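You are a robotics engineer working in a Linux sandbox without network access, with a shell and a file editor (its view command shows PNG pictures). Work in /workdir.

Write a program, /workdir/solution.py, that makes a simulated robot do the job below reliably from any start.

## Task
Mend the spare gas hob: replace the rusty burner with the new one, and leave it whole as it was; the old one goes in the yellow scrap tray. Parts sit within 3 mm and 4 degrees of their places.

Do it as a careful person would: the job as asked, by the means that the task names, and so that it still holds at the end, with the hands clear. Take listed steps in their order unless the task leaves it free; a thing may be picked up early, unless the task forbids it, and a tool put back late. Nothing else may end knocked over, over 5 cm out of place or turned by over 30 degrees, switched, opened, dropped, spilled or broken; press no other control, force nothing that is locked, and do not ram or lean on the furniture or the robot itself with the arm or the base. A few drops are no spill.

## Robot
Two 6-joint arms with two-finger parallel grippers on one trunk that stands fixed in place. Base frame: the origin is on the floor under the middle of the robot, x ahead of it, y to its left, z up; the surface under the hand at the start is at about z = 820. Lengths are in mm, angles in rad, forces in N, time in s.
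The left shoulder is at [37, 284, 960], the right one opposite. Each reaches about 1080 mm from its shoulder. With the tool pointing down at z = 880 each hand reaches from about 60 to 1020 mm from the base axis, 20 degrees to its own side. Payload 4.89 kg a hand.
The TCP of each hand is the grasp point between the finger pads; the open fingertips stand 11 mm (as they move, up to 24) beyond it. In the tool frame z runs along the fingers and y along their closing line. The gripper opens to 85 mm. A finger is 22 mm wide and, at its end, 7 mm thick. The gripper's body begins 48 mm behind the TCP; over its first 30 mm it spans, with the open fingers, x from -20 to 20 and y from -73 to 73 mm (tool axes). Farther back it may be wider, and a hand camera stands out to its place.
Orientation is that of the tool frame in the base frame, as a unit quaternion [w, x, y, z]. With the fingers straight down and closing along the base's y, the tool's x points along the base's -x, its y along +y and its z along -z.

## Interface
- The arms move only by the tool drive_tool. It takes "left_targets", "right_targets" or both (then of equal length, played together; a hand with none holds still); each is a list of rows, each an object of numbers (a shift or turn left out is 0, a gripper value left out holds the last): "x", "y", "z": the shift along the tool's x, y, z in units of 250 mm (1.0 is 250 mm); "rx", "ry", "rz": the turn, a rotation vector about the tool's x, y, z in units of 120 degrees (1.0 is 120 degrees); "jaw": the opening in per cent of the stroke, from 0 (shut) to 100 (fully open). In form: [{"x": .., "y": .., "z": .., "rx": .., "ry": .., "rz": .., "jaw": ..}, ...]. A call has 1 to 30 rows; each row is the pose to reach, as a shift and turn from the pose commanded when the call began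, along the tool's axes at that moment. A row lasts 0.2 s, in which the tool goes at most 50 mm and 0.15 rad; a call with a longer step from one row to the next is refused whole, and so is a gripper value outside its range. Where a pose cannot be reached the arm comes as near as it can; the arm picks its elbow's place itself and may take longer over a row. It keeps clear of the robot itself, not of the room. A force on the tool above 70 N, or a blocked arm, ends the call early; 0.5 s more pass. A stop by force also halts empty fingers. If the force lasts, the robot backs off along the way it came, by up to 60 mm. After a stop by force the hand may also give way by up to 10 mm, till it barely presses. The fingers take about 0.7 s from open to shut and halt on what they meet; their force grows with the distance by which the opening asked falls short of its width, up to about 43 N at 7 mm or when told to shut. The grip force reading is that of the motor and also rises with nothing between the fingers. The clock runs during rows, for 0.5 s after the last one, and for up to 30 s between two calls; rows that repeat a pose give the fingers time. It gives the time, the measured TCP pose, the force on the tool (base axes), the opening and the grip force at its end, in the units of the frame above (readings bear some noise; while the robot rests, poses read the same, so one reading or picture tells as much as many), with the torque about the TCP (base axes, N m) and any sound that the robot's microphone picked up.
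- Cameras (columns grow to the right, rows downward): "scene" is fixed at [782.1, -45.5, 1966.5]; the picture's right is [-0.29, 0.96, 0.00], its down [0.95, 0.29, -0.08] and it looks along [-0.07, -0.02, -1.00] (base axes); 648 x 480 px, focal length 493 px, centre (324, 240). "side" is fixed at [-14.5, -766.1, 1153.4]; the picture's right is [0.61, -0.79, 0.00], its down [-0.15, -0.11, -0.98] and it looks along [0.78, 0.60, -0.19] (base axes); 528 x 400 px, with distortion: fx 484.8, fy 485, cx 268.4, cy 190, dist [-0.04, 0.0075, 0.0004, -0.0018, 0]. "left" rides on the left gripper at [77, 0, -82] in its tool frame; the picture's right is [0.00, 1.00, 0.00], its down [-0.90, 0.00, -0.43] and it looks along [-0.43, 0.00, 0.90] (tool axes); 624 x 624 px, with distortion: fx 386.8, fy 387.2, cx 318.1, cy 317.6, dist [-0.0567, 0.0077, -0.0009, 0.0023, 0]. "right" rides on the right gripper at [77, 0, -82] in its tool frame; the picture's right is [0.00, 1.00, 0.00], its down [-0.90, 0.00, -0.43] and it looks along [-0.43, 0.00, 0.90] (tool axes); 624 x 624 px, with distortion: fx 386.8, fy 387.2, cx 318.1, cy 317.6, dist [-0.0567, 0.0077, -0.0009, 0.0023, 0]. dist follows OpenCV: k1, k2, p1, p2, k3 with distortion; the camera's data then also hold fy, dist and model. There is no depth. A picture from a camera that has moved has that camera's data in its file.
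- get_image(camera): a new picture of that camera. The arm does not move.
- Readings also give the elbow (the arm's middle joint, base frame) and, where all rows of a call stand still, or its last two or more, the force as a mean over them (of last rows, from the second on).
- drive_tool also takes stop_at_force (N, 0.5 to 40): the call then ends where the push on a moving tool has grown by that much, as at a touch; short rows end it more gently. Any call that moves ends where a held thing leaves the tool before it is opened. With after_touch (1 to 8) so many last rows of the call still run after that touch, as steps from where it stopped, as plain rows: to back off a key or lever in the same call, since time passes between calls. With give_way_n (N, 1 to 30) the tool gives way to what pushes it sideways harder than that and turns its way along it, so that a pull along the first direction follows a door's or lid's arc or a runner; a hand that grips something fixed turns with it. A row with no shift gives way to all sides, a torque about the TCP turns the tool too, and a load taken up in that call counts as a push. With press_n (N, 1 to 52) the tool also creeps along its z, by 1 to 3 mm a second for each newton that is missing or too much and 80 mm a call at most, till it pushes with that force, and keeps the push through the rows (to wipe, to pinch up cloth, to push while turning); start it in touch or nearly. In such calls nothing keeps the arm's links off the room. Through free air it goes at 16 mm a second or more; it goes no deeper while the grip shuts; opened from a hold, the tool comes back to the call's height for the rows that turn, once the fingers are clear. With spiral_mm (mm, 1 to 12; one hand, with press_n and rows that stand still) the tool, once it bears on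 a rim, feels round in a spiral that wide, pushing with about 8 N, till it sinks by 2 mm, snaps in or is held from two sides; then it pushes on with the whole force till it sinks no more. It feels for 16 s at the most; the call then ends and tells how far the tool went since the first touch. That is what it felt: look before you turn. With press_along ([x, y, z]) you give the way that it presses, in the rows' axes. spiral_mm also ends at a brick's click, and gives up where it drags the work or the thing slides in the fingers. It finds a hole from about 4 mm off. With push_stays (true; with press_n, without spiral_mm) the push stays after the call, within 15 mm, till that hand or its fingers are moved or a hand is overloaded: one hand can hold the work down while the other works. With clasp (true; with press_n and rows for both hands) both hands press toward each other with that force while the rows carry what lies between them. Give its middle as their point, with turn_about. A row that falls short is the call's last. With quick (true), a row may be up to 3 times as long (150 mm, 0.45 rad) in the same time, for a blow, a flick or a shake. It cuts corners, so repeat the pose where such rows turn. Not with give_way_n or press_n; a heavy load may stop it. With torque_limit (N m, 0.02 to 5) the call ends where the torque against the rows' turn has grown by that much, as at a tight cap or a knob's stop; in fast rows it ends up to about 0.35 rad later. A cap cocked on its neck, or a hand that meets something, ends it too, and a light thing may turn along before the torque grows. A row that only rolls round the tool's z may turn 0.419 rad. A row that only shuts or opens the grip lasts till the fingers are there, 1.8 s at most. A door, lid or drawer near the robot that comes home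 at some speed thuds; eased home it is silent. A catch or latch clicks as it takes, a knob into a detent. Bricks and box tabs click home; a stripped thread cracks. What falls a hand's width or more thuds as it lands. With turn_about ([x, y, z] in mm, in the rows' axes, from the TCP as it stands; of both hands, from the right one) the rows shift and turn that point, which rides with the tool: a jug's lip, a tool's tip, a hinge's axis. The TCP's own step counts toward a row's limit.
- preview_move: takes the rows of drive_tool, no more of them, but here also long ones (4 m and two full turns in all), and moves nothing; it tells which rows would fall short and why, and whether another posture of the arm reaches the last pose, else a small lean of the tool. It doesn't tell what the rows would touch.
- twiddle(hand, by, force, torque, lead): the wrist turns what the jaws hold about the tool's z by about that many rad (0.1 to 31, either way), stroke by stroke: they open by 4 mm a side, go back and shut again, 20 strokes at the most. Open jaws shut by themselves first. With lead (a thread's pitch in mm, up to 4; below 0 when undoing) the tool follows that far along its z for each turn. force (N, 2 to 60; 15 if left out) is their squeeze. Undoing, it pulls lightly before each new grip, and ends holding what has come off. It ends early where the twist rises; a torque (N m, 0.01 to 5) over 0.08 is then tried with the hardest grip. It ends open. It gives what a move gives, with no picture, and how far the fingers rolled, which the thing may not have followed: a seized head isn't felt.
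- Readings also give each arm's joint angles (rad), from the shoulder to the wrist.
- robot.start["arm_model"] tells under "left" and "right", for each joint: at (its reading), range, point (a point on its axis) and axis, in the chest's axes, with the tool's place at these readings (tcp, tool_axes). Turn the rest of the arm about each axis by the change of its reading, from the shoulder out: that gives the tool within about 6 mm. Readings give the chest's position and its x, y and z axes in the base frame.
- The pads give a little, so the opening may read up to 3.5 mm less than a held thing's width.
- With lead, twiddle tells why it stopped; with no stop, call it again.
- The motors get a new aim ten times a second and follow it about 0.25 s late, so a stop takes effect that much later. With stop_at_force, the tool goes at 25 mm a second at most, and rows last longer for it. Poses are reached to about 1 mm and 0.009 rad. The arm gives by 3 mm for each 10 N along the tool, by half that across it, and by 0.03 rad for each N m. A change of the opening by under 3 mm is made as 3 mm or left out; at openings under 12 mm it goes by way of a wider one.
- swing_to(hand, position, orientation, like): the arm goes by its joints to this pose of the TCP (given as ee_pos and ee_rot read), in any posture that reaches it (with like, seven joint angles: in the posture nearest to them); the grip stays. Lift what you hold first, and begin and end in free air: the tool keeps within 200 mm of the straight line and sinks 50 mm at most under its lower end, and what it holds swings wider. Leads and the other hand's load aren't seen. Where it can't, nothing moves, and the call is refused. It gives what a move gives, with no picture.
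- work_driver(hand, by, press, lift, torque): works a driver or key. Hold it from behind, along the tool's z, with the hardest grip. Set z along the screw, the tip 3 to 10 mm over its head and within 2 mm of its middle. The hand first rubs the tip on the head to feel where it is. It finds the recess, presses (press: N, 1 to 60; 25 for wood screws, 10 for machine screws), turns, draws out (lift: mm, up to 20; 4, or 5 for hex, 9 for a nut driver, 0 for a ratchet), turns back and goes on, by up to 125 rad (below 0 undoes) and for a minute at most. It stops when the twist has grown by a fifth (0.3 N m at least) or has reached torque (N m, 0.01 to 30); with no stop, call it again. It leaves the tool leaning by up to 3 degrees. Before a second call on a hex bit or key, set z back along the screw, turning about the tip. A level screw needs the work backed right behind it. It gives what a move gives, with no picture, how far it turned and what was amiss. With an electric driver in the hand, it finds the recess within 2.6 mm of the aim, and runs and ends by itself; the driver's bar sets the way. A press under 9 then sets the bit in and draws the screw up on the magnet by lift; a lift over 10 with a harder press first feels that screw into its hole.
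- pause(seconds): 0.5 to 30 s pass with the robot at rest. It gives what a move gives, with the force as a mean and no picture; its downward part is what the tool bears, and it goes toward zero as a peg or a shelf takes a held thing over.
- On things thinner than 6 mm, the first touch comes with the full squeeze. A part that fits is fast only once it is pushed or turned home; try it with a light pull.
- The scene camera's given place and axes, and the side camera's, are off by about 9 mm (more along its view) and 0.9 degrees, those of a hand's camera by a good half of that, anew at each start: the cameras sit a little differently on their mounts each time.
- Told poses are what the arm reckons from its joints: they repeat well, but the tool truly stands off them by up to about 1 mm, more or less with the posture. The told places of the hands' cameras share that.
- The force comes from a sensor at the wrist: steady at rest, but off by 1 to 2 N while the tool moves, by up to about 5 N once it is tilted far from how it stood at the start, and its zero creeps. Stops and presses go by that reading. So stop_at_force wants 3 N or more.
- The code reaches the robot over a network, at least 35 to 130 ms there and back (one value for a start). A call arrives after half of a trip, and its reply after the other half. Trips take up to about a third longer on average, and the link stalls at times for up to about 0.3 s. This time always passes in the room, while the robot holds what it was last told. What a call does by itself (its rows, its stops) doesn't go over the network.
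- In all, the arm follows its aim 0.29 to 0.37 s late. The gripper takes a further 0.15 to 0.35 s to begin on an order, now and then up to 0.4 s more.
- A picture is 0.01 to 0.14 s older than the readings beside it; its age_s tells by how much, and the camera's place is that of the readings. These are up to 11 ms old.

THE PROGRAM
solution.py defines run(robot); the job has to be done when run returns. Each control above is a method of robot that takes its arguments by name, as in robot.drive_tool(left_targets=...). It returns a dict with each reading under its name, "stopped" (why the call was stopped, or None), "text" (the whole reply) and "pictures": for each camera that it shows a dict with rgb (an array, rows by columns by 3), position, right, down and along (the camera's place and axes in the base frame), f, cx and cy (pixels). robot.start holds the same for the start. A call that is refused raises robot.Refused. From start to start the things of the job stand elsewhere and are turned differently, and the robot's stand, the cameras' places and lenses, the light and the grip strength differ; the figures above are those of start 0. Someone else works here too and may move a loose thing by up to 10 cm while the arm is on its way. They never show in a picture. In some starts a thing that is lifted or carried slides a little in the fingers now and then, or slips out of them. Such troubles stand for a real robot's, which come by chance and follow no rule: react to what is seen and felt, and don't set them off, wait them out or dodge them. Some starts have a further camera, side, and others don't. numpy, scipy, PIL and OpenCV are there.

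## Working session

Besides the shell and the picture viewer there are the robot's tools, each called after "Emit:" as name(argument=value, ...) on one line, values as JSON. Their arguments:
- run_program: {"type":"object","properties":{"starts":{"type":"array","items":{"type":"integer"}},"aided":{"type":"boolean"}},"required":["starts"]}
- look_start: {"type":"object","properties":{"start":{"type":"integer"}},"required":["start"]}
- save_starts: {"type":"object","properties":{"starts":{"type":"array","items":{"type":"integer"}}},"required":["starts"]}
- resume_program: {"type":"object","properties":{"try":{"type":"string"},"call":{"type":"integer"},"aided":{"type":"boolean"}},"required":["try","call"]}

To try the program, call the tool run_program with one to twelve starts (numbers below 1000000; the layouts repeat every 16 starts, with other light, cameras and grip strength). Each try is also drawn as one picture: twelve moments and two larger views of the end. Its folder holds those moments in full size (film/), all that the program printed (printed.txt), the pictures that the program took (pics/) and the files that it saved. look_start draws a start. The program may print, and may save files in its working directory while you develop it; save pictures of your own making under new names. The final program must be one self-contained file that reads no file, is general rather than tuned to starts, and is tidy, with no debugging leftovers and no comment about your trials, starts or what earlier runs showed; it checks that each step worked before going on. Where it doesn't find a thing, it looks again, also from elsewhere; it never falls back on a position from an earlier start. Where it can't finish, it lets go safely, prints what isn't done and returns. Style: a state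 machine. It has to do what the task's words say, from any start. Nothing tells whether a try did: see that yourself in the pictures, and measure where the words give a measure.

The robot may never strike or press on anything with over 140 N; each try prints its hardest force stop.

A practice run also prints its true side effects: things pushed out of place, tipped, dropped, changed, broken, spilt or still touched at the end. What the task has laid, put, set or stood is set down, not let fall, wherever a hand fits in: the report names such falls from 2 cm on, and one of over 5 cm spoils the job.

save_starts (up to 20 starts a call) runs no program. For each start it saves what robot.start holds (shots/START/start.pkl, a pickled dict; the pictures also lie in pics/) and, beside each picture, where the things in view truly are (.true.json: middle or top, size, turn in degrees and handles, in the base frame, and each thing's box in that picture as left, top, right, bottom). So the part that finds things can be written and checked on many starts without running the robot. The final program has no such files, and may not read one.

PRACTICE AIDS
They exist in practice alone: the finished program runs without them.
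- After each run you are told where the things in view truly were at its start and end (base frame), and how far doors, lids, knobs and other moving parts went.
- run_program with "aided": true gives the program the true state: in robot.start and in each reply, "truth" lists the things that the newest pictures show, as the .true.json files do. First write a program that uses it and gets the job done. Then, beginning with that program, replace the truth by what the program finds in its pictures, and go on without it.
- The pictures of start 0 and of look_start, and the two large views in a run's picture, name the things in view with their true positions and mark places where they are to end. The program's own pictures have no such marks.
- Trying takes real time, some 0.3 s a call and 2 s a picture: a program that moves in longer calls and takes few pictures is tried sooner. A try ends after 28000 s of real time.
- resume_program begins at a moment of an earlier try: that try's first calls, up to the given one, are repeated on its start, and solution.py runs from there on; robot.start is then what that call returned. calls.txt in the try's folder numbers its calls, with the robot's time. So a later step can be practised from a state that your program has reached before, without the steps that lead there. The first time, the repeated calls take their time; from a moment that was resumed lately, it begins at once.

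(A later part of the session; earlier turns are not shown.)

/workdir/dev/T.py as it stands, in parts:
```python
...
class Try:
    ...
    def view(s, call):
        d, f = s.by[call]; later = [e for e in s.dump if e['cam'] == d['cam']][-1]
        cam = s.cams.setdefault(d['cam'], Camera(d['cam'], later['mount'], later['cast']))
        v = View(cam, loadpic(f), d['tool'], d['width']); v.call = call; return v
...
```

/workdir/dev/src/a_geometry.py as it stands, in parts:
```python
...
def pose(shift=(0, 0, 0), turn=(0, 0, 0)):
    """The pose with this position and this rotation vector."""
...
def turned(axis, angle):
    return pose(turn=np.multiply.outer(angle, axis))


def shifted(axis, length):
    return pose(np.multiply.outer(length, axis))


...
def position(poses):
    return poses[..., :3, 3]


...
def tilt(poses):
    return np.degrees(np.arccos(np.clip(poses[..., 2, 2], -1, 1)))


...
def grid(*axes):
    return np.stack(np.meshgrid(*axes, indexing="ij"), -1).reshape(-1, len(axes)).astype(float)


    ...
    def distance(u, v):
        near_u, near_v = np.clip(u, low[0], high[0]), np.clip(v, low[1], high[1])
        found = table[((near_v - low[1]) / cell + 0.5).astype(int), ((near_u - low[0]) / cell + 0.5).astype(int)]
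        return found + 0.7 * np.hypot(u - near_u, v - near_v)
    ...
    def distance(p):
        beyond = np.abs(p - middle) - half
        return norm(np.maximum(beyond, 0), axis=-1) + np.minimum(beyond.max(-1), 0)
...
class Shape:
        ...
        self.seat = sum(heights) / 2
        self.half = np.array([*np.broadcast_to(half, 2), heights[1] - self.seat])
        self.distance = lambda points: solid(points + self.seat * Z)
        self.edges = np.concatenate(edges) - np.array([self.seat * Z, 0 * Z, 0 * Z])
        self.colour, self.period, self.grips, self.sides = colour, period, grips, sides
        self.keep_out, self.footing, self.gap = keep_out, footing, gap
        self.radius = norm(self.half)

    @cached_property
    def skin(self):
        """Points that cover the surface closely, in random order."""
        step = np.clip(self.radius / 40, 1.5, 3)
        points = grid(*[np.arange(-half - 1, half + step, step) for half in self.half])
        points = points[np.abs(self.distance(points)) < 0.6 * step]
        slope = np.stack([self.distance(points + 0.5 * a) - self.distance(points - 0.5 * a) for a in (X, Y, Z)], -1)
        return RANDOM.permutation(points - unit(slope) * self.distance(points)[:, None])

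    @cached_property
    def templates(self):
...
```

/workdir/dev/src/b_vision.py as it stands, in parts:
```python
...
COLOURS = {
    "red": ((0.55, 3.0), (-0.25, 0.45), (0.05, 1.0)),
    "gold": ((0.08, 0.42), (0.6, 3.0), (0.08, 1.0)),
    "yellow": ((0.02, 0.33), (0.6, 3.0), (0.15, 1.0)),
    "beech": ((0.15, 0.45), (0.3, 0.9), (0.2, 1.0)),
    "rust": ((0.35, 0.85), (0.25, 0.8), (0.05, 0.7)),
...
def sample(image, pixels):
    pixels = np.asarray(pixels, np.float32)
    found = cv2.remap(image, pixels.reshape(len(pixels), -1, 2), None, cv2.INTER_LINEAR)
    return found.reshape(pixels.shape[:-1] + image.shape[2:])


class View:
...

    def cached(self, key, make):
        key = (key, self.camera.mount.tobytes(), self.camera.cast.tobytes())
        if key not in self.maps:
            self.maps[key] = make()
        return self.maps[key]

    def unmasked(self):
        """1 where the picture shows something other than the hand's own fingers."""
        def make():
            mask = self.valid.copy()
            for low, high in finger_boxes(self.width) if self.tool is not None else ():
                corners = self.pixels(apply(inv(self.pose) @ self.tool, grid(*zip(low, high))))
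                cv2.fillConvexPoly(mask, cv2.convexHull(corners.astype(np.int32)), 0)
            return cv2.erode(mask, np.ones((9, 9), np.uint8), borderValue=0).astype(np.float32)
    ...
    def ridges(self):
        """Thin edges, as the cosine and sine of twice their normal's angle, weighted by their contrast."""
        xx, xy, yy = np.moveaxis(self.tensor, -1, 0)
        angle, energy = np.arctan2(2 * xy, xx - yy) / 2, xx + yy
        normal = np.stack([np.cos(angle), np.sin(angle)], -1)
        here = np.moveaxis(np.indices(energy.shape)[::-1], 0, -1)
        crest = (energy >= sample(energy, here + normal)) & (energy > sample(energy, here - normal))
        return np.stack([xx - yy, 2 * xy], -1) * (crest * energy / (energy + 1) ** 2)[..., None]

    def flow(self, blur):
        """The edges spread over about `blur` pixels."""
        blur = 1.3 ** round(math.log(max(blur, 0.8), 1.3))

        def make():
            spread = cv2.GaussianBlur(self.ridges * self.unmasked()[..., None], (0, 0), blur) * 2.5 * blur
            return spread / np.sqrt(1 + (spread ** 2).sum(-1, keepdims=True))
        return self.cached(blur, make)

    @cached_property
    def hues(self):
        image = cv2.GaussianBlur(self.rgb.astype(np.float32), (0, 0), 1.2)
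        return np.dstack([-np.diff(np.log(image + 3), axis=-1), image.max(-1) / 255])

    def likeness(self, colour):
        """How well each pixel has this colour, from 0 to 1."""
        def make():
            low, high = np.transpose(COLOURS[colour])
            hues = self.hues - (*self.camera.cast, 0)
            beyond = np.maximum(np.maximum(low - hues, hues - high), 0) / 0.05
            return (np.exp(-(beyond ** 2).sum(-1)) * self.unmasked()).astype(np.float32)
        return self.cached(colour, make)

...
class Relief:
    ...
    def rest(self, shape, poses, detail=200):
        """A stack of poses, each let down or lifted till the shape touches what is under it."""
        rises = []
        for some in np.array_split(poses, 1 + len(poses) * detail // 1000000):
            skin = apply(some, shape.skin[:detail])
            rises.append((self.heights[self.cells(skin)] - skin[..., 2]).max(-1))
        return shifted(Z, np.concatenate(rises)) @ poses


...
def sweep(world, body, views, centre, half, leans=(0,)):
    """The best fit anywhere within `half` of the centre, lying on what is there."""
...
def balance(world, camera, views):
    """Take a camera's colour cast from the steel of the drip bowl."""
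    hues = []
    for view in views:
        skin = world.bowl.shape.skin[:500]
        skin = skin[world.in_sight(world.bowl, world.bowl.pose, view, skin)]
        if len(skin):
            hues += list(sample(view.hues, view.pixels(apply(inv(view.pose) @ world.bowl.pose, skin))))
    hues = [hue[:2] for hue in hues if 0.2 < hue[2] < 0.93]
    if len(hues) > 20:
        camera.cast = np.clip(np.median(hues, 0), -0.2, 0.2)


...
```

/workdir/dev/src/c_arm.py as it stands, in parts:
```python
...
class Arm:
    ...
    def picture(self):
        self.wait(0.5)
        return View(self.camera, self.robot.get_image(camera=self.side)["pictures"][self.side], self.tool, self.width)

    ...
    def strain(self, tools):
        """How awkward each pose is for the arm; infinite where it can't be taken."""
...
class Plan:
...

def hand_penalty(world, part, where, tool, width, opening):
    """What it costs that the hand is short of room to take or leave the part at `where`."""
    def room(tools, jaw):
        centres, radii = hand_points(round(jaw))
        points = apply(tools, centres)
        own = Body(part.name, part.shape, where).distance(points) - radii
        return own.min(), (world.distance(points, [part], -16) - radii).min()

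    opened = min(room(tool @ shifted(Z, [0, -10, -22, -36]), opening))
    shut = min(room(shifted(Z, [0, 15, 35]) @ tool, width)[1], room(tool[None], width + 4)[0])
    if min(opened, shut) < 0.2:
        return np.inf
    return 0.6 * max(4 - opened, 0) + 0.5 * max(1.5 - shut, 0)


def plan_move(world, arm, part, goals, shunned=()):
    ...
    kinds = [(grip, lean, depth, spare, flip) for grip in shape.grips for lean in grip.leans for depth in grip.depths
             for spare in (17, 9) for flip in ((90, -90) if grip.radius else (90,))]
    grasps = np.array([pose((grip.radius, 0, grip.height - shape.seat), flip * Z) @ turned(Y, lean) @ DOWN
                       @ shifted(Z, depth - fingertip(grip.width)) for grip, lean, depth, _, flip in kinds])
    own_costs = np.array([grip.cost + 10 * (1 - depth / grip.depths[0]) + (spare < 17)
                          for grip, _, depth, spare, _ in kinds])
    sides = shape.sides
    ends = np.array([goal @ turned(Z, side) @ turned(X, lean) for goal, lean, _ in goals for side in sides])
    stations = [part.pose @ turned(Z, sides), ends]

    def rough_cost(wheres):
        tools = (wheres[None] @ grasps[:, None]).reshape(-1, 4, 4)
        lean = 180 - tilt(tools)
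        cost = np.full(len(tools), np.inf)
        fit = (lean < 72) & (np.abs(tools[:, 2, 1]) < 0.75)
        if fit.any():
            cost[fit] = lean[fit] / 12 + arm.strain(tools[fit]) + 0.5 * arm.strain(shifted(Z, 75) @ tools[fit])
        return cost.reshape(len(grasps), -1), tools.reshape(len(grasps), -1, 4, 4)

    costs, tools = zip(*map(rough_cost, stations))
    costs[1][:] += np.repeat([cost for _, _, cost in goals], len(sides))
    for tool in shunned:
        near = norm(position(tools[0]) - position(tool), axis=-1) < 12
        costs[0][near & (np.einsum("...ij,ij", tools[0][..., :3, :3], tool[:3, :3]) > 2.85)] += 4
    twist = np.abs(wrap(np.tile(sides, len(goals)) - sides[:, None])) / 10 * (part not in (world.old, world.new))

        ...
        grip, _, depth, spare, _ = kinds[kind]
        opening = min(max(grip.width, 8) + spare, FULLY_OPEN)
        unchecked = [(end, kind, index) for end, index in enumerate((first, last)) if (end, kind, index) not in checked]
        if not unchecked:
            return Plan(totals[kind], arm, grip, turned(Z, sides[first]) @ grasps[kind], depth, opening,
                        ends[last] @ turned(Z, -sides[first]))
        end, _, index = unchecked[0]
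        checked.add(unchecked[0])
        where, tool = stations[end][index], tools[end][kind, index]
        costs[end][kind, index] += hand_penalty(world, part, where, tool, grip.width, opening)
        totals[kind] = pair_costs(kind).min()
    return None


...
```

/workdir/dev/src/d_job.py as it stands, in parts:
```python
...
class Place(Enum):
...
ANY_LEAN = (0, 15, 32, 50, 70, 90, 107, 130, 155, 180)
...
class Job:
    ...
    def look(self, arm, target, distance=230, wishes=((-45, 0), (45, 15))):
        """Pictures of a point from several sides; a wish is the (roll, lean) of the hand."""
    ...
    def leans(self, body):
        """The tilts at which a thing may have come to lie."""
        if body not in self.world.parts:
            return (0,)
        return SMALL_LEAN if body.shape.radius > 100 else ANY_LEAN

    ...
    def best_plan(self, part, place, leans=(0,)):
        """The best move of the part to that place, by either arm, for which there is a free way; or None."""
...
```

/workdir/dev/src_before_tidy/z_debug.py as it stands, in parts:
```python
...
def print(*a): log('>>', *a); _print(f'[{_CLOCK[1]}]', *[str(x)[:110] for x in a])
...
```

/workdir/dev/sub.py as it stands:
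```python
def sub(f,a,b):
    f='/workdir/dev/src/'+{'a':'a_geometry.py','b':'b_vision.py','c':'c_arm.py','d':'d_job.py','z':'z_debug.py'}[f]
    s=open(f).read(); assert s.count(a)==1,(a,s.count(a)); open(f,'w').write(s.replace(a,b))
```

```bash
cd /workdir/runs; for s in 109 111 117; do echo == $s; ls 027_start$s 027_start$s/pics; cat 027_start$s/printed.txt | tail -30; tail -5 027_start$s/calls.txt | cut -c1-250; done; free -m; nproc
```

```text
== 109
027_start109:
calls.txt
film
film.png
pics
printed.txt
solution.py

027_start109/pics:
000_left.json
000_left.png
000_right.json
000_right.png
000_scene.json
000_scene.png
000_side.json
000_side.png
004_scene.json
004_scene.png
008_right.json
008_right.png
012_right.json
012_right.png
015_right.json
015_right.png
019_right.json
019_right.png
023_right.json
023_right.png
15 25.5 s get_image
16 28.2 s drive_tool
17 29.3 s pause
18 29.4 s get_image
19 51.8 s drive_tool
== 111
027_start111:
calls.txt
film
film.png
pics
printed.txt
solution.py

027_start111/pics:
000_left.json
000_left.png
000_right.json
000_right.png
000_scene.json
000_scene.png
000_side.json
000_side.png
003_scene.json
003_scene.png
007_right.json
007_right.png
010_right.json
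010_right.png
014_right.json
014_right.png
017_right.json
017_right.png
021_right.json
021_right.png
15 23.4 s get_image
16 25.9 s drive_tool
17 27.0 s pause
18 27.1 s get_image
19 42.1 s drive_tool
== 117
027_start117:
calls.txt
film
film.png
pics
printed.txt
solution.py

027_start117/pics:
000_left.json
000_left.png
000_right.json
000_right.png
000_scene.json
000_scene.png
000_side.json
000_side.png
003_scene.json
003_scene.png
007_right.json
007_right.png
010_right.json
010_right.png
014_right.json
014_right.png
017_right.json
017_right.png
021_right.json
021_right.png
027_left.json
027_left.png
18 26.8 s get_image
19 33.5 s drive_tool
20 37.9 s drive_tool
21 39.0 s pause
22 39.0 s get_image
               total        used        free      shared  buff/cache   available
Mem:            3984         351        3364          13         494        3633
Swap:              0           0           0
2
```

View /workdir/runs/027_start109/film.png

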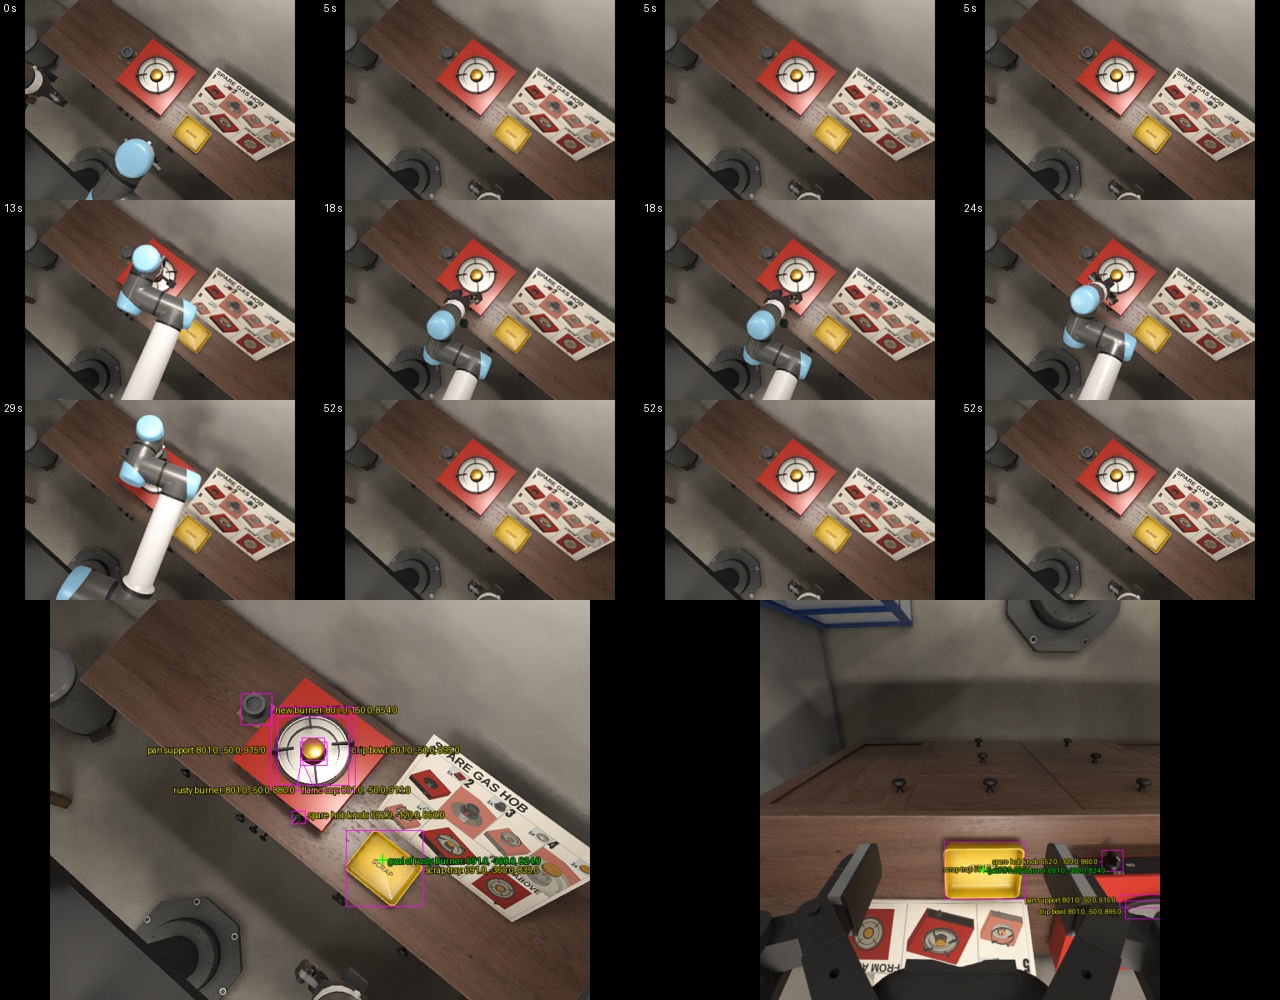

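```bash
cd /workdir/dev; cat T.py | head -80; cat c1.py | head -60; cat ../runs/027_start109/pics/008_right.json
```

```text
"""dev helpers: load the sources as one module, load saved pictures, draw overlays"""
import glob, json, os, pickle, sys, time
_src = ''.join(open(f).read() for f in sorted(glob.glob('/workdir/dev/src/[a-y]_*.py')))
exec(compile(_src, 'ALL', 'exec'))
from PIL import Image
np.set_printoptions(precision=2, suppress=True, linewidth=200)
def loadpic(path):
    c = json.load(open(path.replace('.png', '.json'))); c['rgb'] = np.array(Image.open(path).convert('RGB')); return c
def toolof(c):
    ax = np.array([c[k] for k in ('right', 'down', 'along')], float).T
    Rc = Rotation.from_matrix(ax).as_matrix(); a = math.atan2(0.43, 0.903)
    M = np.array([[0, 1, 0], [-math.cos(a), 0, -math.sin(a)], [-math.sin(a), 0, math.cos(a)]]).T
    T = np.eye(4); T[:3, :3] = Rc @ M.T; T[:3, 3] = np.array(c['position']) - T[:3, :3] @ [77, 0, -82]; return T
def loadview(path, cam, width=85):
    c = loadpic(path)
    return View(cam, c) if 'scene' in path or 'side' in path else View(cam, c, toolof(c), width)
def overlay(world, view, bodies=None, up=2, crop=None, poses=None):
    im = cv2.resize(view.rgb, None, fx=up, fy=up, interpolation=cv2.INTER_CUBIC)
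    m = cv2.resize(view.unmasked(), None, fx=up, fy=up); cs, _ = cv2.findContours((m > .5).astype(np.uint8), cv2.RETR_LIST, cv2.CHAIN_APPROX_NONE)
    cv2.drawContours(im, cs, -1, (255, 0, 255), 1)
    for i, b in enumerate(bodies or world.others()):
        P = b.pose if poses is None else poses[i]
        e = world.edges_in_sight(b, P, view)
        if len(e) == 0: continue
        at, n = view.project_edges(inv(view.pose) @ P, e); o, w = view.nearest_edges(at, n, 2.5)
        for p, oo, ww in zip(at, o, w):
            cv2.circle(im, tuple(int(round(x)) for x in ((p + .5) * up - .5) * 16), 16 + 4 * up, (0, 255, 0) if ww > .4 and abs(oo) < 1.3 else (0, 160, 255), -1, cv2.LINE_AA, 4)
    if crop is not None:
        c = view.pixels(apply(inv(view.pose), np.array([crop[0]], float)))[0] * up; r = crop[1] * view.focal[0] / norm(np.array(crop[0]) - position(view.pose)) * up
        im = cv2.getRectSubPix(im, (int(2 * r), int(2 * r)), (float(c[0]), float(c[1])))
    return im if view.tool is None else im[::-1, ::-1]
def sheet(ims, out, cols=3, size=600):
    rows = (len(ims) + cols - 1) // cols; W = np.zeros((rows * size, min(cols, len(ims)) * size, 3), np.uint8)
    for i, im in enumerate(ims):
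        if im.ndim == 2: im = np.dstack([np.clip(im * 255, 0, 255).astype(np.uint8)] * 3)
        k = size / max(im.shape[:2]); im = cv2.resize(np.ascontiguousarray(im), (int(im.shape[1] * k), int(im.shape[0] * k)), interpolation=cv2.INTER_AREA)
        W[i // cols * size:i // cols * size + im.shape[0], i % cols * size:i % cols * size + im.shape[1]] = im
    Image.fromarray(W).save(out)
def truths(n):
    out = {}
    for f in glob.glob(f'/workdir/shots/{n}/pics/*.true.json'):
        for t in json.load(open(f))['things']: out[t['name']] = t
    return out
def setworld(w, n):
    t = truths(n); H = np.array(t['drip bowl']['centre']); H[2] = 894.6
    w.hob.pose = pose(H + Z * w.hob.shape.seat)
    for b in (w.old, w.bowl, w.cap, w.support): b.pose = pose(H + Z * b.shape.seat)
    for b, k in ((w.new, 'new burner'), (w.tray, 'scrap tray'), (w.block, 'wooden block'), (w.leaflet, 'gas hob leaflet')):
        b.pose = pose(t[k]['centre'], (0, 0, t[k]['yaw'] + 90)) if k in t else None
class Try:
    """a debug try: views by call number, with the beliefs of that moment"""
    def __init__(s, name):
        s.dir = glob.glob(f'/workdir/runs/{name}*')[0]; s.dump = pickle.load(open(s.dir + '/dump.pkl', 'rb'))
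        files = sorted(glob.glob(s.dir + '/pics/*.png'), key=lambda f: int(os.path.basename(f).split('_')[0]))
        files = [f for f in files if not os.path.basename(f).startswith('000_')][-len(s.dump):]
        s.by = {d['call']: (d, f) for d, f in zip(s.dump, files)}; s.cams = {}
        assert all(d['cam'] in os.path.basename(f) for d, f in s.by.values())
    def view(s, call):
        d, f = s.by[call]; later = [e for e in s.dump if e['cam'] == d['cam']][-1]
        cam = s.cams.setdefault(d['cam'], Camera(d['cam'], later['mount'], later['cast']))
        v = View(cam, loadpic(f), d['tool'], d['width']); v.call = call; return v
    def world(s, call):
        w = World()
        for b in w.bodies: b.pose = s.by[call][0]['poses'][b.name]
        return w
    def truth(s, call): return s.by[call][0]['truth']
"""basin of the calibration: saved survey pictures with a known extra mount error"""
from T import *
names = sorted(os.path.basename(os.path.dirname(f)) for f in glob.glob('/workdir/runs/0[12][0-9]*/dump.pkl') if int(f.split('/')[-2][:3]) in (18, 19, 20, 22, 24))
seen = set(); rng = np.random.default_rng(int(sys.argv[1])); bad = n = 0
for name in names[int(sys.argv[1]) % 2::2]:
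    t = Try(name); calls = sorted(t.by); cams = [t.by[c][0]['cam'] for c in calls]
    r = [c for c, k in zip(calls[1:6], cams[1:6]) if k == 'right']; l = [c for c, k in zip(calls[6:11], cams[6:11]) if k == 'left']
    for side, cs in (('right', r), ('left', l)):
        true = t.view(cs[0]).camera.mount.copy()
        for dz in (-24, 0, 24):
            want = pose(np.array([*rng.normal(0, 5, 2), dz + rng.normal(0, 2)]), rng.normal(0, .45, 3))
            cam = Camera(side); views = []
            for c in cs:
                d, f = t.by[c]; v = View(cam, loadpic(f), d['tool'], d['width']); v.told = v.told @ true @ inv(want); views.append(v)
            w = t.world(cs[0]); ref = t.world(calls[12]).hob.pose
            if side == 'right': w.move_hob(pose((*(position(ref)[:2] + rng.normal(0, 20, 2)), position(w.hob.pose)[2]), (0, 0, rng.normal(0, 1.5))))
            e0 = (position(w.hob.pose) - position(ref)).round(); t0 = time.time()
            if 'learn_camera' in globals():
                try: learn_camera(w, cam, views, side == 'right')
                except Mishap: pass
            else:
                if side == 'right':
                    w.move_hob(best_fit(w, w.hob, w.hob.pose[None], views, STANDING, 14).pose)
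                    calibrate(w, cam, views, (15, 15, 1.5, 0.15, 0.15, 3)); w.stand_hob_level()
                calibrate(w, cam, views, (0.7, 0.7, 0.02, 0.01, 0.01, 0.2)); balance(w, cam, views)
            a = agreement(w, w.hob, w.hob.pose, views); e = position(cam.mount) - position(want)
            n += 1
            if a < 0.68 or norm(e) > 2.5: bad += 1; print(name, side, position(want).round(), e0, f'agree {a:.2f} mount err', e.round(1), 'hob', (position(w.hob.pose) - position(ref)).round(1), f'{time.time() - t0:.1f}s', flush=True)
print(bad, 'of', n)
{"position": [744.4, -169.7, 1161.6], "right": [-0.9859, -0.0189, -0.1666], "down": [-0.0958, 0.8787, 0.4675], "along": [0.1375, 0.4769, -0.8682], "f": 386.8, "cx": 318.1, "cy": 317.6, "fy": 387.2, "dist": [-0.0567, 0.0077, -0.0009, 0.0023, 0], "model": "radial", "age_s": 0.078}
```

```bash
cd /workdir/dev; sed -i 's/    f = globals()\[name\]/    import T; f = T.__dict__[name]/; s/    globals()\[name\] = g/    T.__dict__[name] = g/' m1.py; python m1.py 027_start106
```

```text
after import 80 anon 37
sweep        gas hob        before 11 peak 59 after 34  rss 152 anon 101 hwm 162 0.479 [802.31 -43.82 857.88]
sweep        leaflet        before 46 peak 124 after 60  rss 180 anon 129 hwm 222 0.646 [ 883.46 -449.28  952.62]
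sweep        scrap tray     before 60 peak 93 after 62  rss 189 anon 139 hwm 222 0.598 [ 687.7  -355.79  835.72]
sweep        new burner     before 62 peak 108 after 64  rss 197 anon 146 hwm 222 0.771 [812.03 191.56 844.45]
sweep        wooden block   before 64 peak 99 after 66  rss 196 anon 146 hwm 222 0.790 [679.29 270.21 832.39]
calibrate    right          before 74 peak 261 after 254  rss 360 anon 309 hwm 360 
calibrate    right          before 254 peak 276 after 268  rss 374 anon 323 hwm 374 
sweep        pan support    before 313 peak 388 after 380  rss 498 anon 447 hwm 498 0.533 [799.63 -49.71 915.65]
calibrate    left           before 74 peak 265 after 257  rss 437 anon 386 hwm 498 
free_spots   pan support    before 16 peak 45 after 16  rss 190 anon 139 hwm 500 
plan_move                   before 16 peak 19 after 16  rss 190 anon 139 hwm 500 
plan_move                   before 16 peak 19 after 16  rss 190 anon 139 hwm 500 
[-5.44 -3.3  -8.52] [ 2.89 -3.41  7.22] [800.16 -50.33 857.71] [806.06 180.56 848.61]
end rss 190 hwm 500 cpu 16.470351653999998
```

```bash
cd /workdir/dev; python - <<'E'
from sub import sub
sub('b','''    def cached(self, key, make):
        key = (key, self.camera.mount.tobytes(), self.camera.cast.tobytes())
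        if key not in self.maps:
            self.maps[key] = make()
        return self.maps[key]
''','''    def cached(self, kind, make, variant=None):
        """A map that is made from the picture. They are large, so only the newest of each kind is kept."""
        stamp = (variant, self.camera.mount.tobytes(), self.camera.cast.tobytes())
        if kind not in self.maps or self.maps[kind][0] != stamp:
            self.maps[kind] = stamp, make()
        return self.maps[kind][1]
''')
sub('b','return self.cached(blur, make)','return self.cached("flow", make, blur)')
sub('b','return self.cached(colour, make)','return self.cached("likeness", make, colour)')
sub('b','''    @cached_property
    def hues(self):
''','''    def hues(self):
        """For each pixel, the three measures by which the colours are told apart."""
''')
sub('b','''            low, high = np.transpose(COLOURS[colour])
            hues = self.hues - (*self.camera.cast, 0)
''','''            low, high = np.float32(COLOURS[colour]).T
            hues = self.hues() - np.float32([*self.camera.cast, 0])
''')
sub('b','''            return (np.exp(-(beyond ** 2).sum(-1)) * self.unmasked()).astype(np.float32)
''','''            return np.exp(-(beyond ** 2).sum(-1)) * self.unmasked()
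''')
sub('b','sample(view.hues, view','sample(view.hues(), view')
sub('b','''        here = np.moveaxis(np.indices(energy.shape)[::-1], 0, -1)
''','''        here = np.moveaxis(np.indices(energy.shape, np.float32)[::-1], 0, -1)
''')
sub('b','len(poses) * detail // 1000000','len(poses) * detail // 200000')
sub('a','''        points = grid(*[np.arange(-half - 1, half + step, step) for half in self.half])
        points = points[np.abs(self.distance(points)) < 0.6 * step]
''','''        xs, ys, zs = [np.arange(-half - 1, half + step, step) for half in self.half]
        slices = (grid([x], ys, zs) for x in xs)
        points = np.concatenate([some[np.abs(self.distance(some)) < 0.6 * step] for some in slices])
''')
E
python m1.py 027_start106
```

```text
after import 80 anon 37
sweep        gas hob        before 11 peak 49 after 23  rss 149 anon 99 hwm 151 0.479 [802.31 -43.82 857.88]
sweep        leaflet        before 24 peak 51 after 25  rss 153 anon 102 hwm 155 0.646 [ 883.46 -449.28  952.62]
sweep        scrap tray     before 25 peak 51 after 26  rss 153 anon 103 hwm 155 0.598 [ 687.7  -355.79  835.72]
sweep        new burner     before 26 peak 50 after 27  rss 153 anon 103 hwm 155 0.771 [812.03 191.56 844.45]
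sweep        wooden block   before 27 peak 55 after 27  rss 153 anon 103 hwm 156 0.790 [679.29 270.21 832.39]
calibrate    right          before 35 peak 117 after 94  rss 230 anon 178 hwm 230 
calibrate    right          before 94 peak 102 after 94  rss 230 anon 178 hwm 230 
sweep        pan support    before 102 peak 120 after 102  rss 238 anon 187 hwm 238 0.533 [799.63 -49.71 915.65]
calibrate    left           before 35 peak 117 after 95  rss 238 anon 187 hwm 238 
free_spots   pan support    before 16 peak 45 after 16  rss 184 anon 133 hwm 262 
plan_move                   before 16 peak 19 after 16  rss 184 anon 133 hwm 262 
plan_move                   before 16 peak 19 after 16  rss 184 anon 133 hwm 262 
[-5.44 -3.3  -8.52] [ 2.89 -3.41  7.22] [800.16 -50.33 857.71] [806.06 180.56 848.61]
end rss 184 hwm 262 cpu 17.113830681
```

```bash
cd /workdir/dev; python - <<'E'
from sub import sub
sub('c','''    def rough_cost(wheres):
        tools = (wheres[None] @ grasps[:, None]).reshape(-1, 4, 4)
        lean = 180 - tilt(tools)
        cost = np.full(len(tools), np.inf)
        fit = (lean < 72) & (np.abs(tools[:, 2, 1]) < 0.75)
        if fit.any():
            cost[fit] = lean[fit] / 12 + arm.strain(tools[fit]) + 0.5 * arm.strain(shifted(Z, 75) @ tools[fit])
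        return cost.reshape(len(grasps), -1), tools.reshape(len(grasps), -1, 4, 4)

    costs, tools = zip(*map(rough_cost, stations))
    costs[1][:] += np.repeat([cost for _, _, cost in goals], len(sides))
    for tool in shunned:
        near = norm(position(tools[0]) - position(tool), axis=-1) < 12
        costs[0][near & (np.einsum("...ij,ij", tools[0][..., :3, :3], tool[:3, :3]) > 2.85)] += 4
''','''    batches = np.array_split(grasps[:, None], 1 + len(grasps) * len(ends) // 20000)
    costs = [np.concatenate([posture_cost(arm, wheres @ batch) for batch in batches]) for wheres in stations]
    costs[1] += np.repeat([cost for _, _, cost in goals], len(sides))
    takings = stations[0] @ grasps[:, None]
    for tool in shunned:
        near = norm(position(takings) - position(tool), axis=-1) < 12
        costs[0][near & (np.einsum("...ij,ij", takings[..., :3, :3], tool[:3, :3]) > 2.85)] += 4
''')
sub('c','''    stations = [part.pose @ turned(Z, sides), ends]

''','''    stations = [part.pose @ turned(Z, sides), ends]
''')
sub('c','''        where, tool = stations[end][index], tools[end][kind, index]
        costs[end][kind, index] += hand_penalty(world, part, where, tool, grip.width, opening)
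''','''        where = stations[end][index]
        costs[end][kind, index] += hand_penalty(world, part, where, where @ grasps[kind], grip.width, opening)
''')
sub('c','''def hand_penalty(world''','''def posture_cost(arm, tools):
    """What it costs to take or leave a part at each of these poses; an upright hand at ease is best."""
    lean = 180 - tilt(tools)
    cost = np.full(lean.shape, np.inf)
    fit = (lean < 72) & (np.abs(tools[..., 2, 1]) < 0.75)
    if fit.any():
        cost[fit] = lean[fit] / 12 + arm.strain(tools[fit]) + 0.5 * arm.strain(shifted(Z, 75) @ tools[fit])
    return cost


def hand_penalty(world''')
E
cat >> m1.py <<'E'
if len(sys.argv) > 2:
    import T
    w = job.world; views = job.look(job.right, position(w.top))
    for b in (w.cap, w.new, w.bowl, w.support): T.sweep(w, b, views, position(w.top), 125, job.leans(b))
    w.cap.pose = pose(position(w.top) + (-100, 90, 9), (180, 0, 0))
    p = job.best_plan(w.cap, Place.ASIDE, (-105, -70, -55, -30, 0, 30, 55, 70, 105)); print(p and (p.cost, position(p.goal)))
    p = job.best_plan(w.new, Place.TRAY, ANY_LEAN + tuple(-a for a in ANY_LEAN)); print(p and (p.cost, position(p.goal)))
E
sed -i 's/; assert camera in os.path.basename(f), (camera, f)//' m1.py
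python m1.py 027_start106 x
```

```text
after import 80 anon 37
sweep        gas hob        before 11 peak 49 after 23  rss 149 anon 99 hwm 151 0.479 [802.31 -43.82 857.88]
sweep        leaflet        before 24 peak 51 after 25  rss 151 anon 101 hwm 153 0.646 [ 883.46 -449.28  952.62]
sweep        scrap tray     before 25 peak 51 after 26  rss 151 anon 101 hwm 153 0.598 [ 687.7  -355.79  835.72]
sweep        new burner     before 26 peak 50 after 27  rss 151 anon 101 hwm 153 0.771 [812.03 191.56 844.45]
sweep        wooden block   before 27 peak 55 after 27  rss 136 anon 86 hwm 160 0.790 [679.29 270.21 832.39]
calibrate    right          before 35 peak 117 after 94  rss 228 anon 177 hwm 228 
calibrate    right          before 94 peak 102 after 94  rss 228 anon 177 hwm 228 
sweep        pan support    before 102 peak 120 after 102  rss 233 anon 181 hwm 233 0.533 [799.63 -49.71 915.65]
calibrate    left           before 35 peak 117 after 95  rss 228 anon 176 hwm 232 
free_spots   pan support    before 16 peak 45 after 16  rss 149 anon 98 hwm 263 
plan_move                   before 16 peak 19 after 16  rss 149 anon 98 hwm 263 
plan_move                   before 16 peak 19 after 16  rss 149 anon 98 hwm 263 
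[-5.44 -3.3  -8.52] [ 2.89 -3.41  7.22] [800.16 -50.33 857.71] [806.06 180.56 848.61]
end rss 149 hwm 263 cpu 17.522875524
sweep        flame cap      before 19 peak 111 after 46  rss 194 anon 142 hwm 263 0.361 [777.96 -49.07 926.46]
sweep        new burner     before 46 peak 85 after 46  rss 216 anon 164 hwm 263 0.169 [742.4  -60.57 946.19]
sweep        drip bowl      before 46 peak 70 after 46  rss 215 anon 163 hwm 263 0.518 [799.67 -49.6  896.68]
sweep        pan support    before 46 peak 96 after 46  rss 218 anon 167 hwm 263 0.167 [ 820.76 -112.23  929.8 ]
free_spots   flame cap      before 46 peak 75 after 46  rss 218 anon 167 hwm 263 
plan_move                   before 46 peak 61 after 47  rss 218 anon 167 hwm 263 
plan_move                   before 47 peak 61 after 47  rss 218 anon 167 hwm 263 
(np.float64(29.396916606705325), array([ 698.33, -148.14,  918.37]))
plan_move                   before 47 peak 57 after 47  rss 218 anon 167 hwm 263 
plan_move                   before 47 peak 57 after 47  rss 218 anon 167 hwm 263 
(np.float64(3.6670971735765847), array([ 687.59, -362.93,  854.72]))
```

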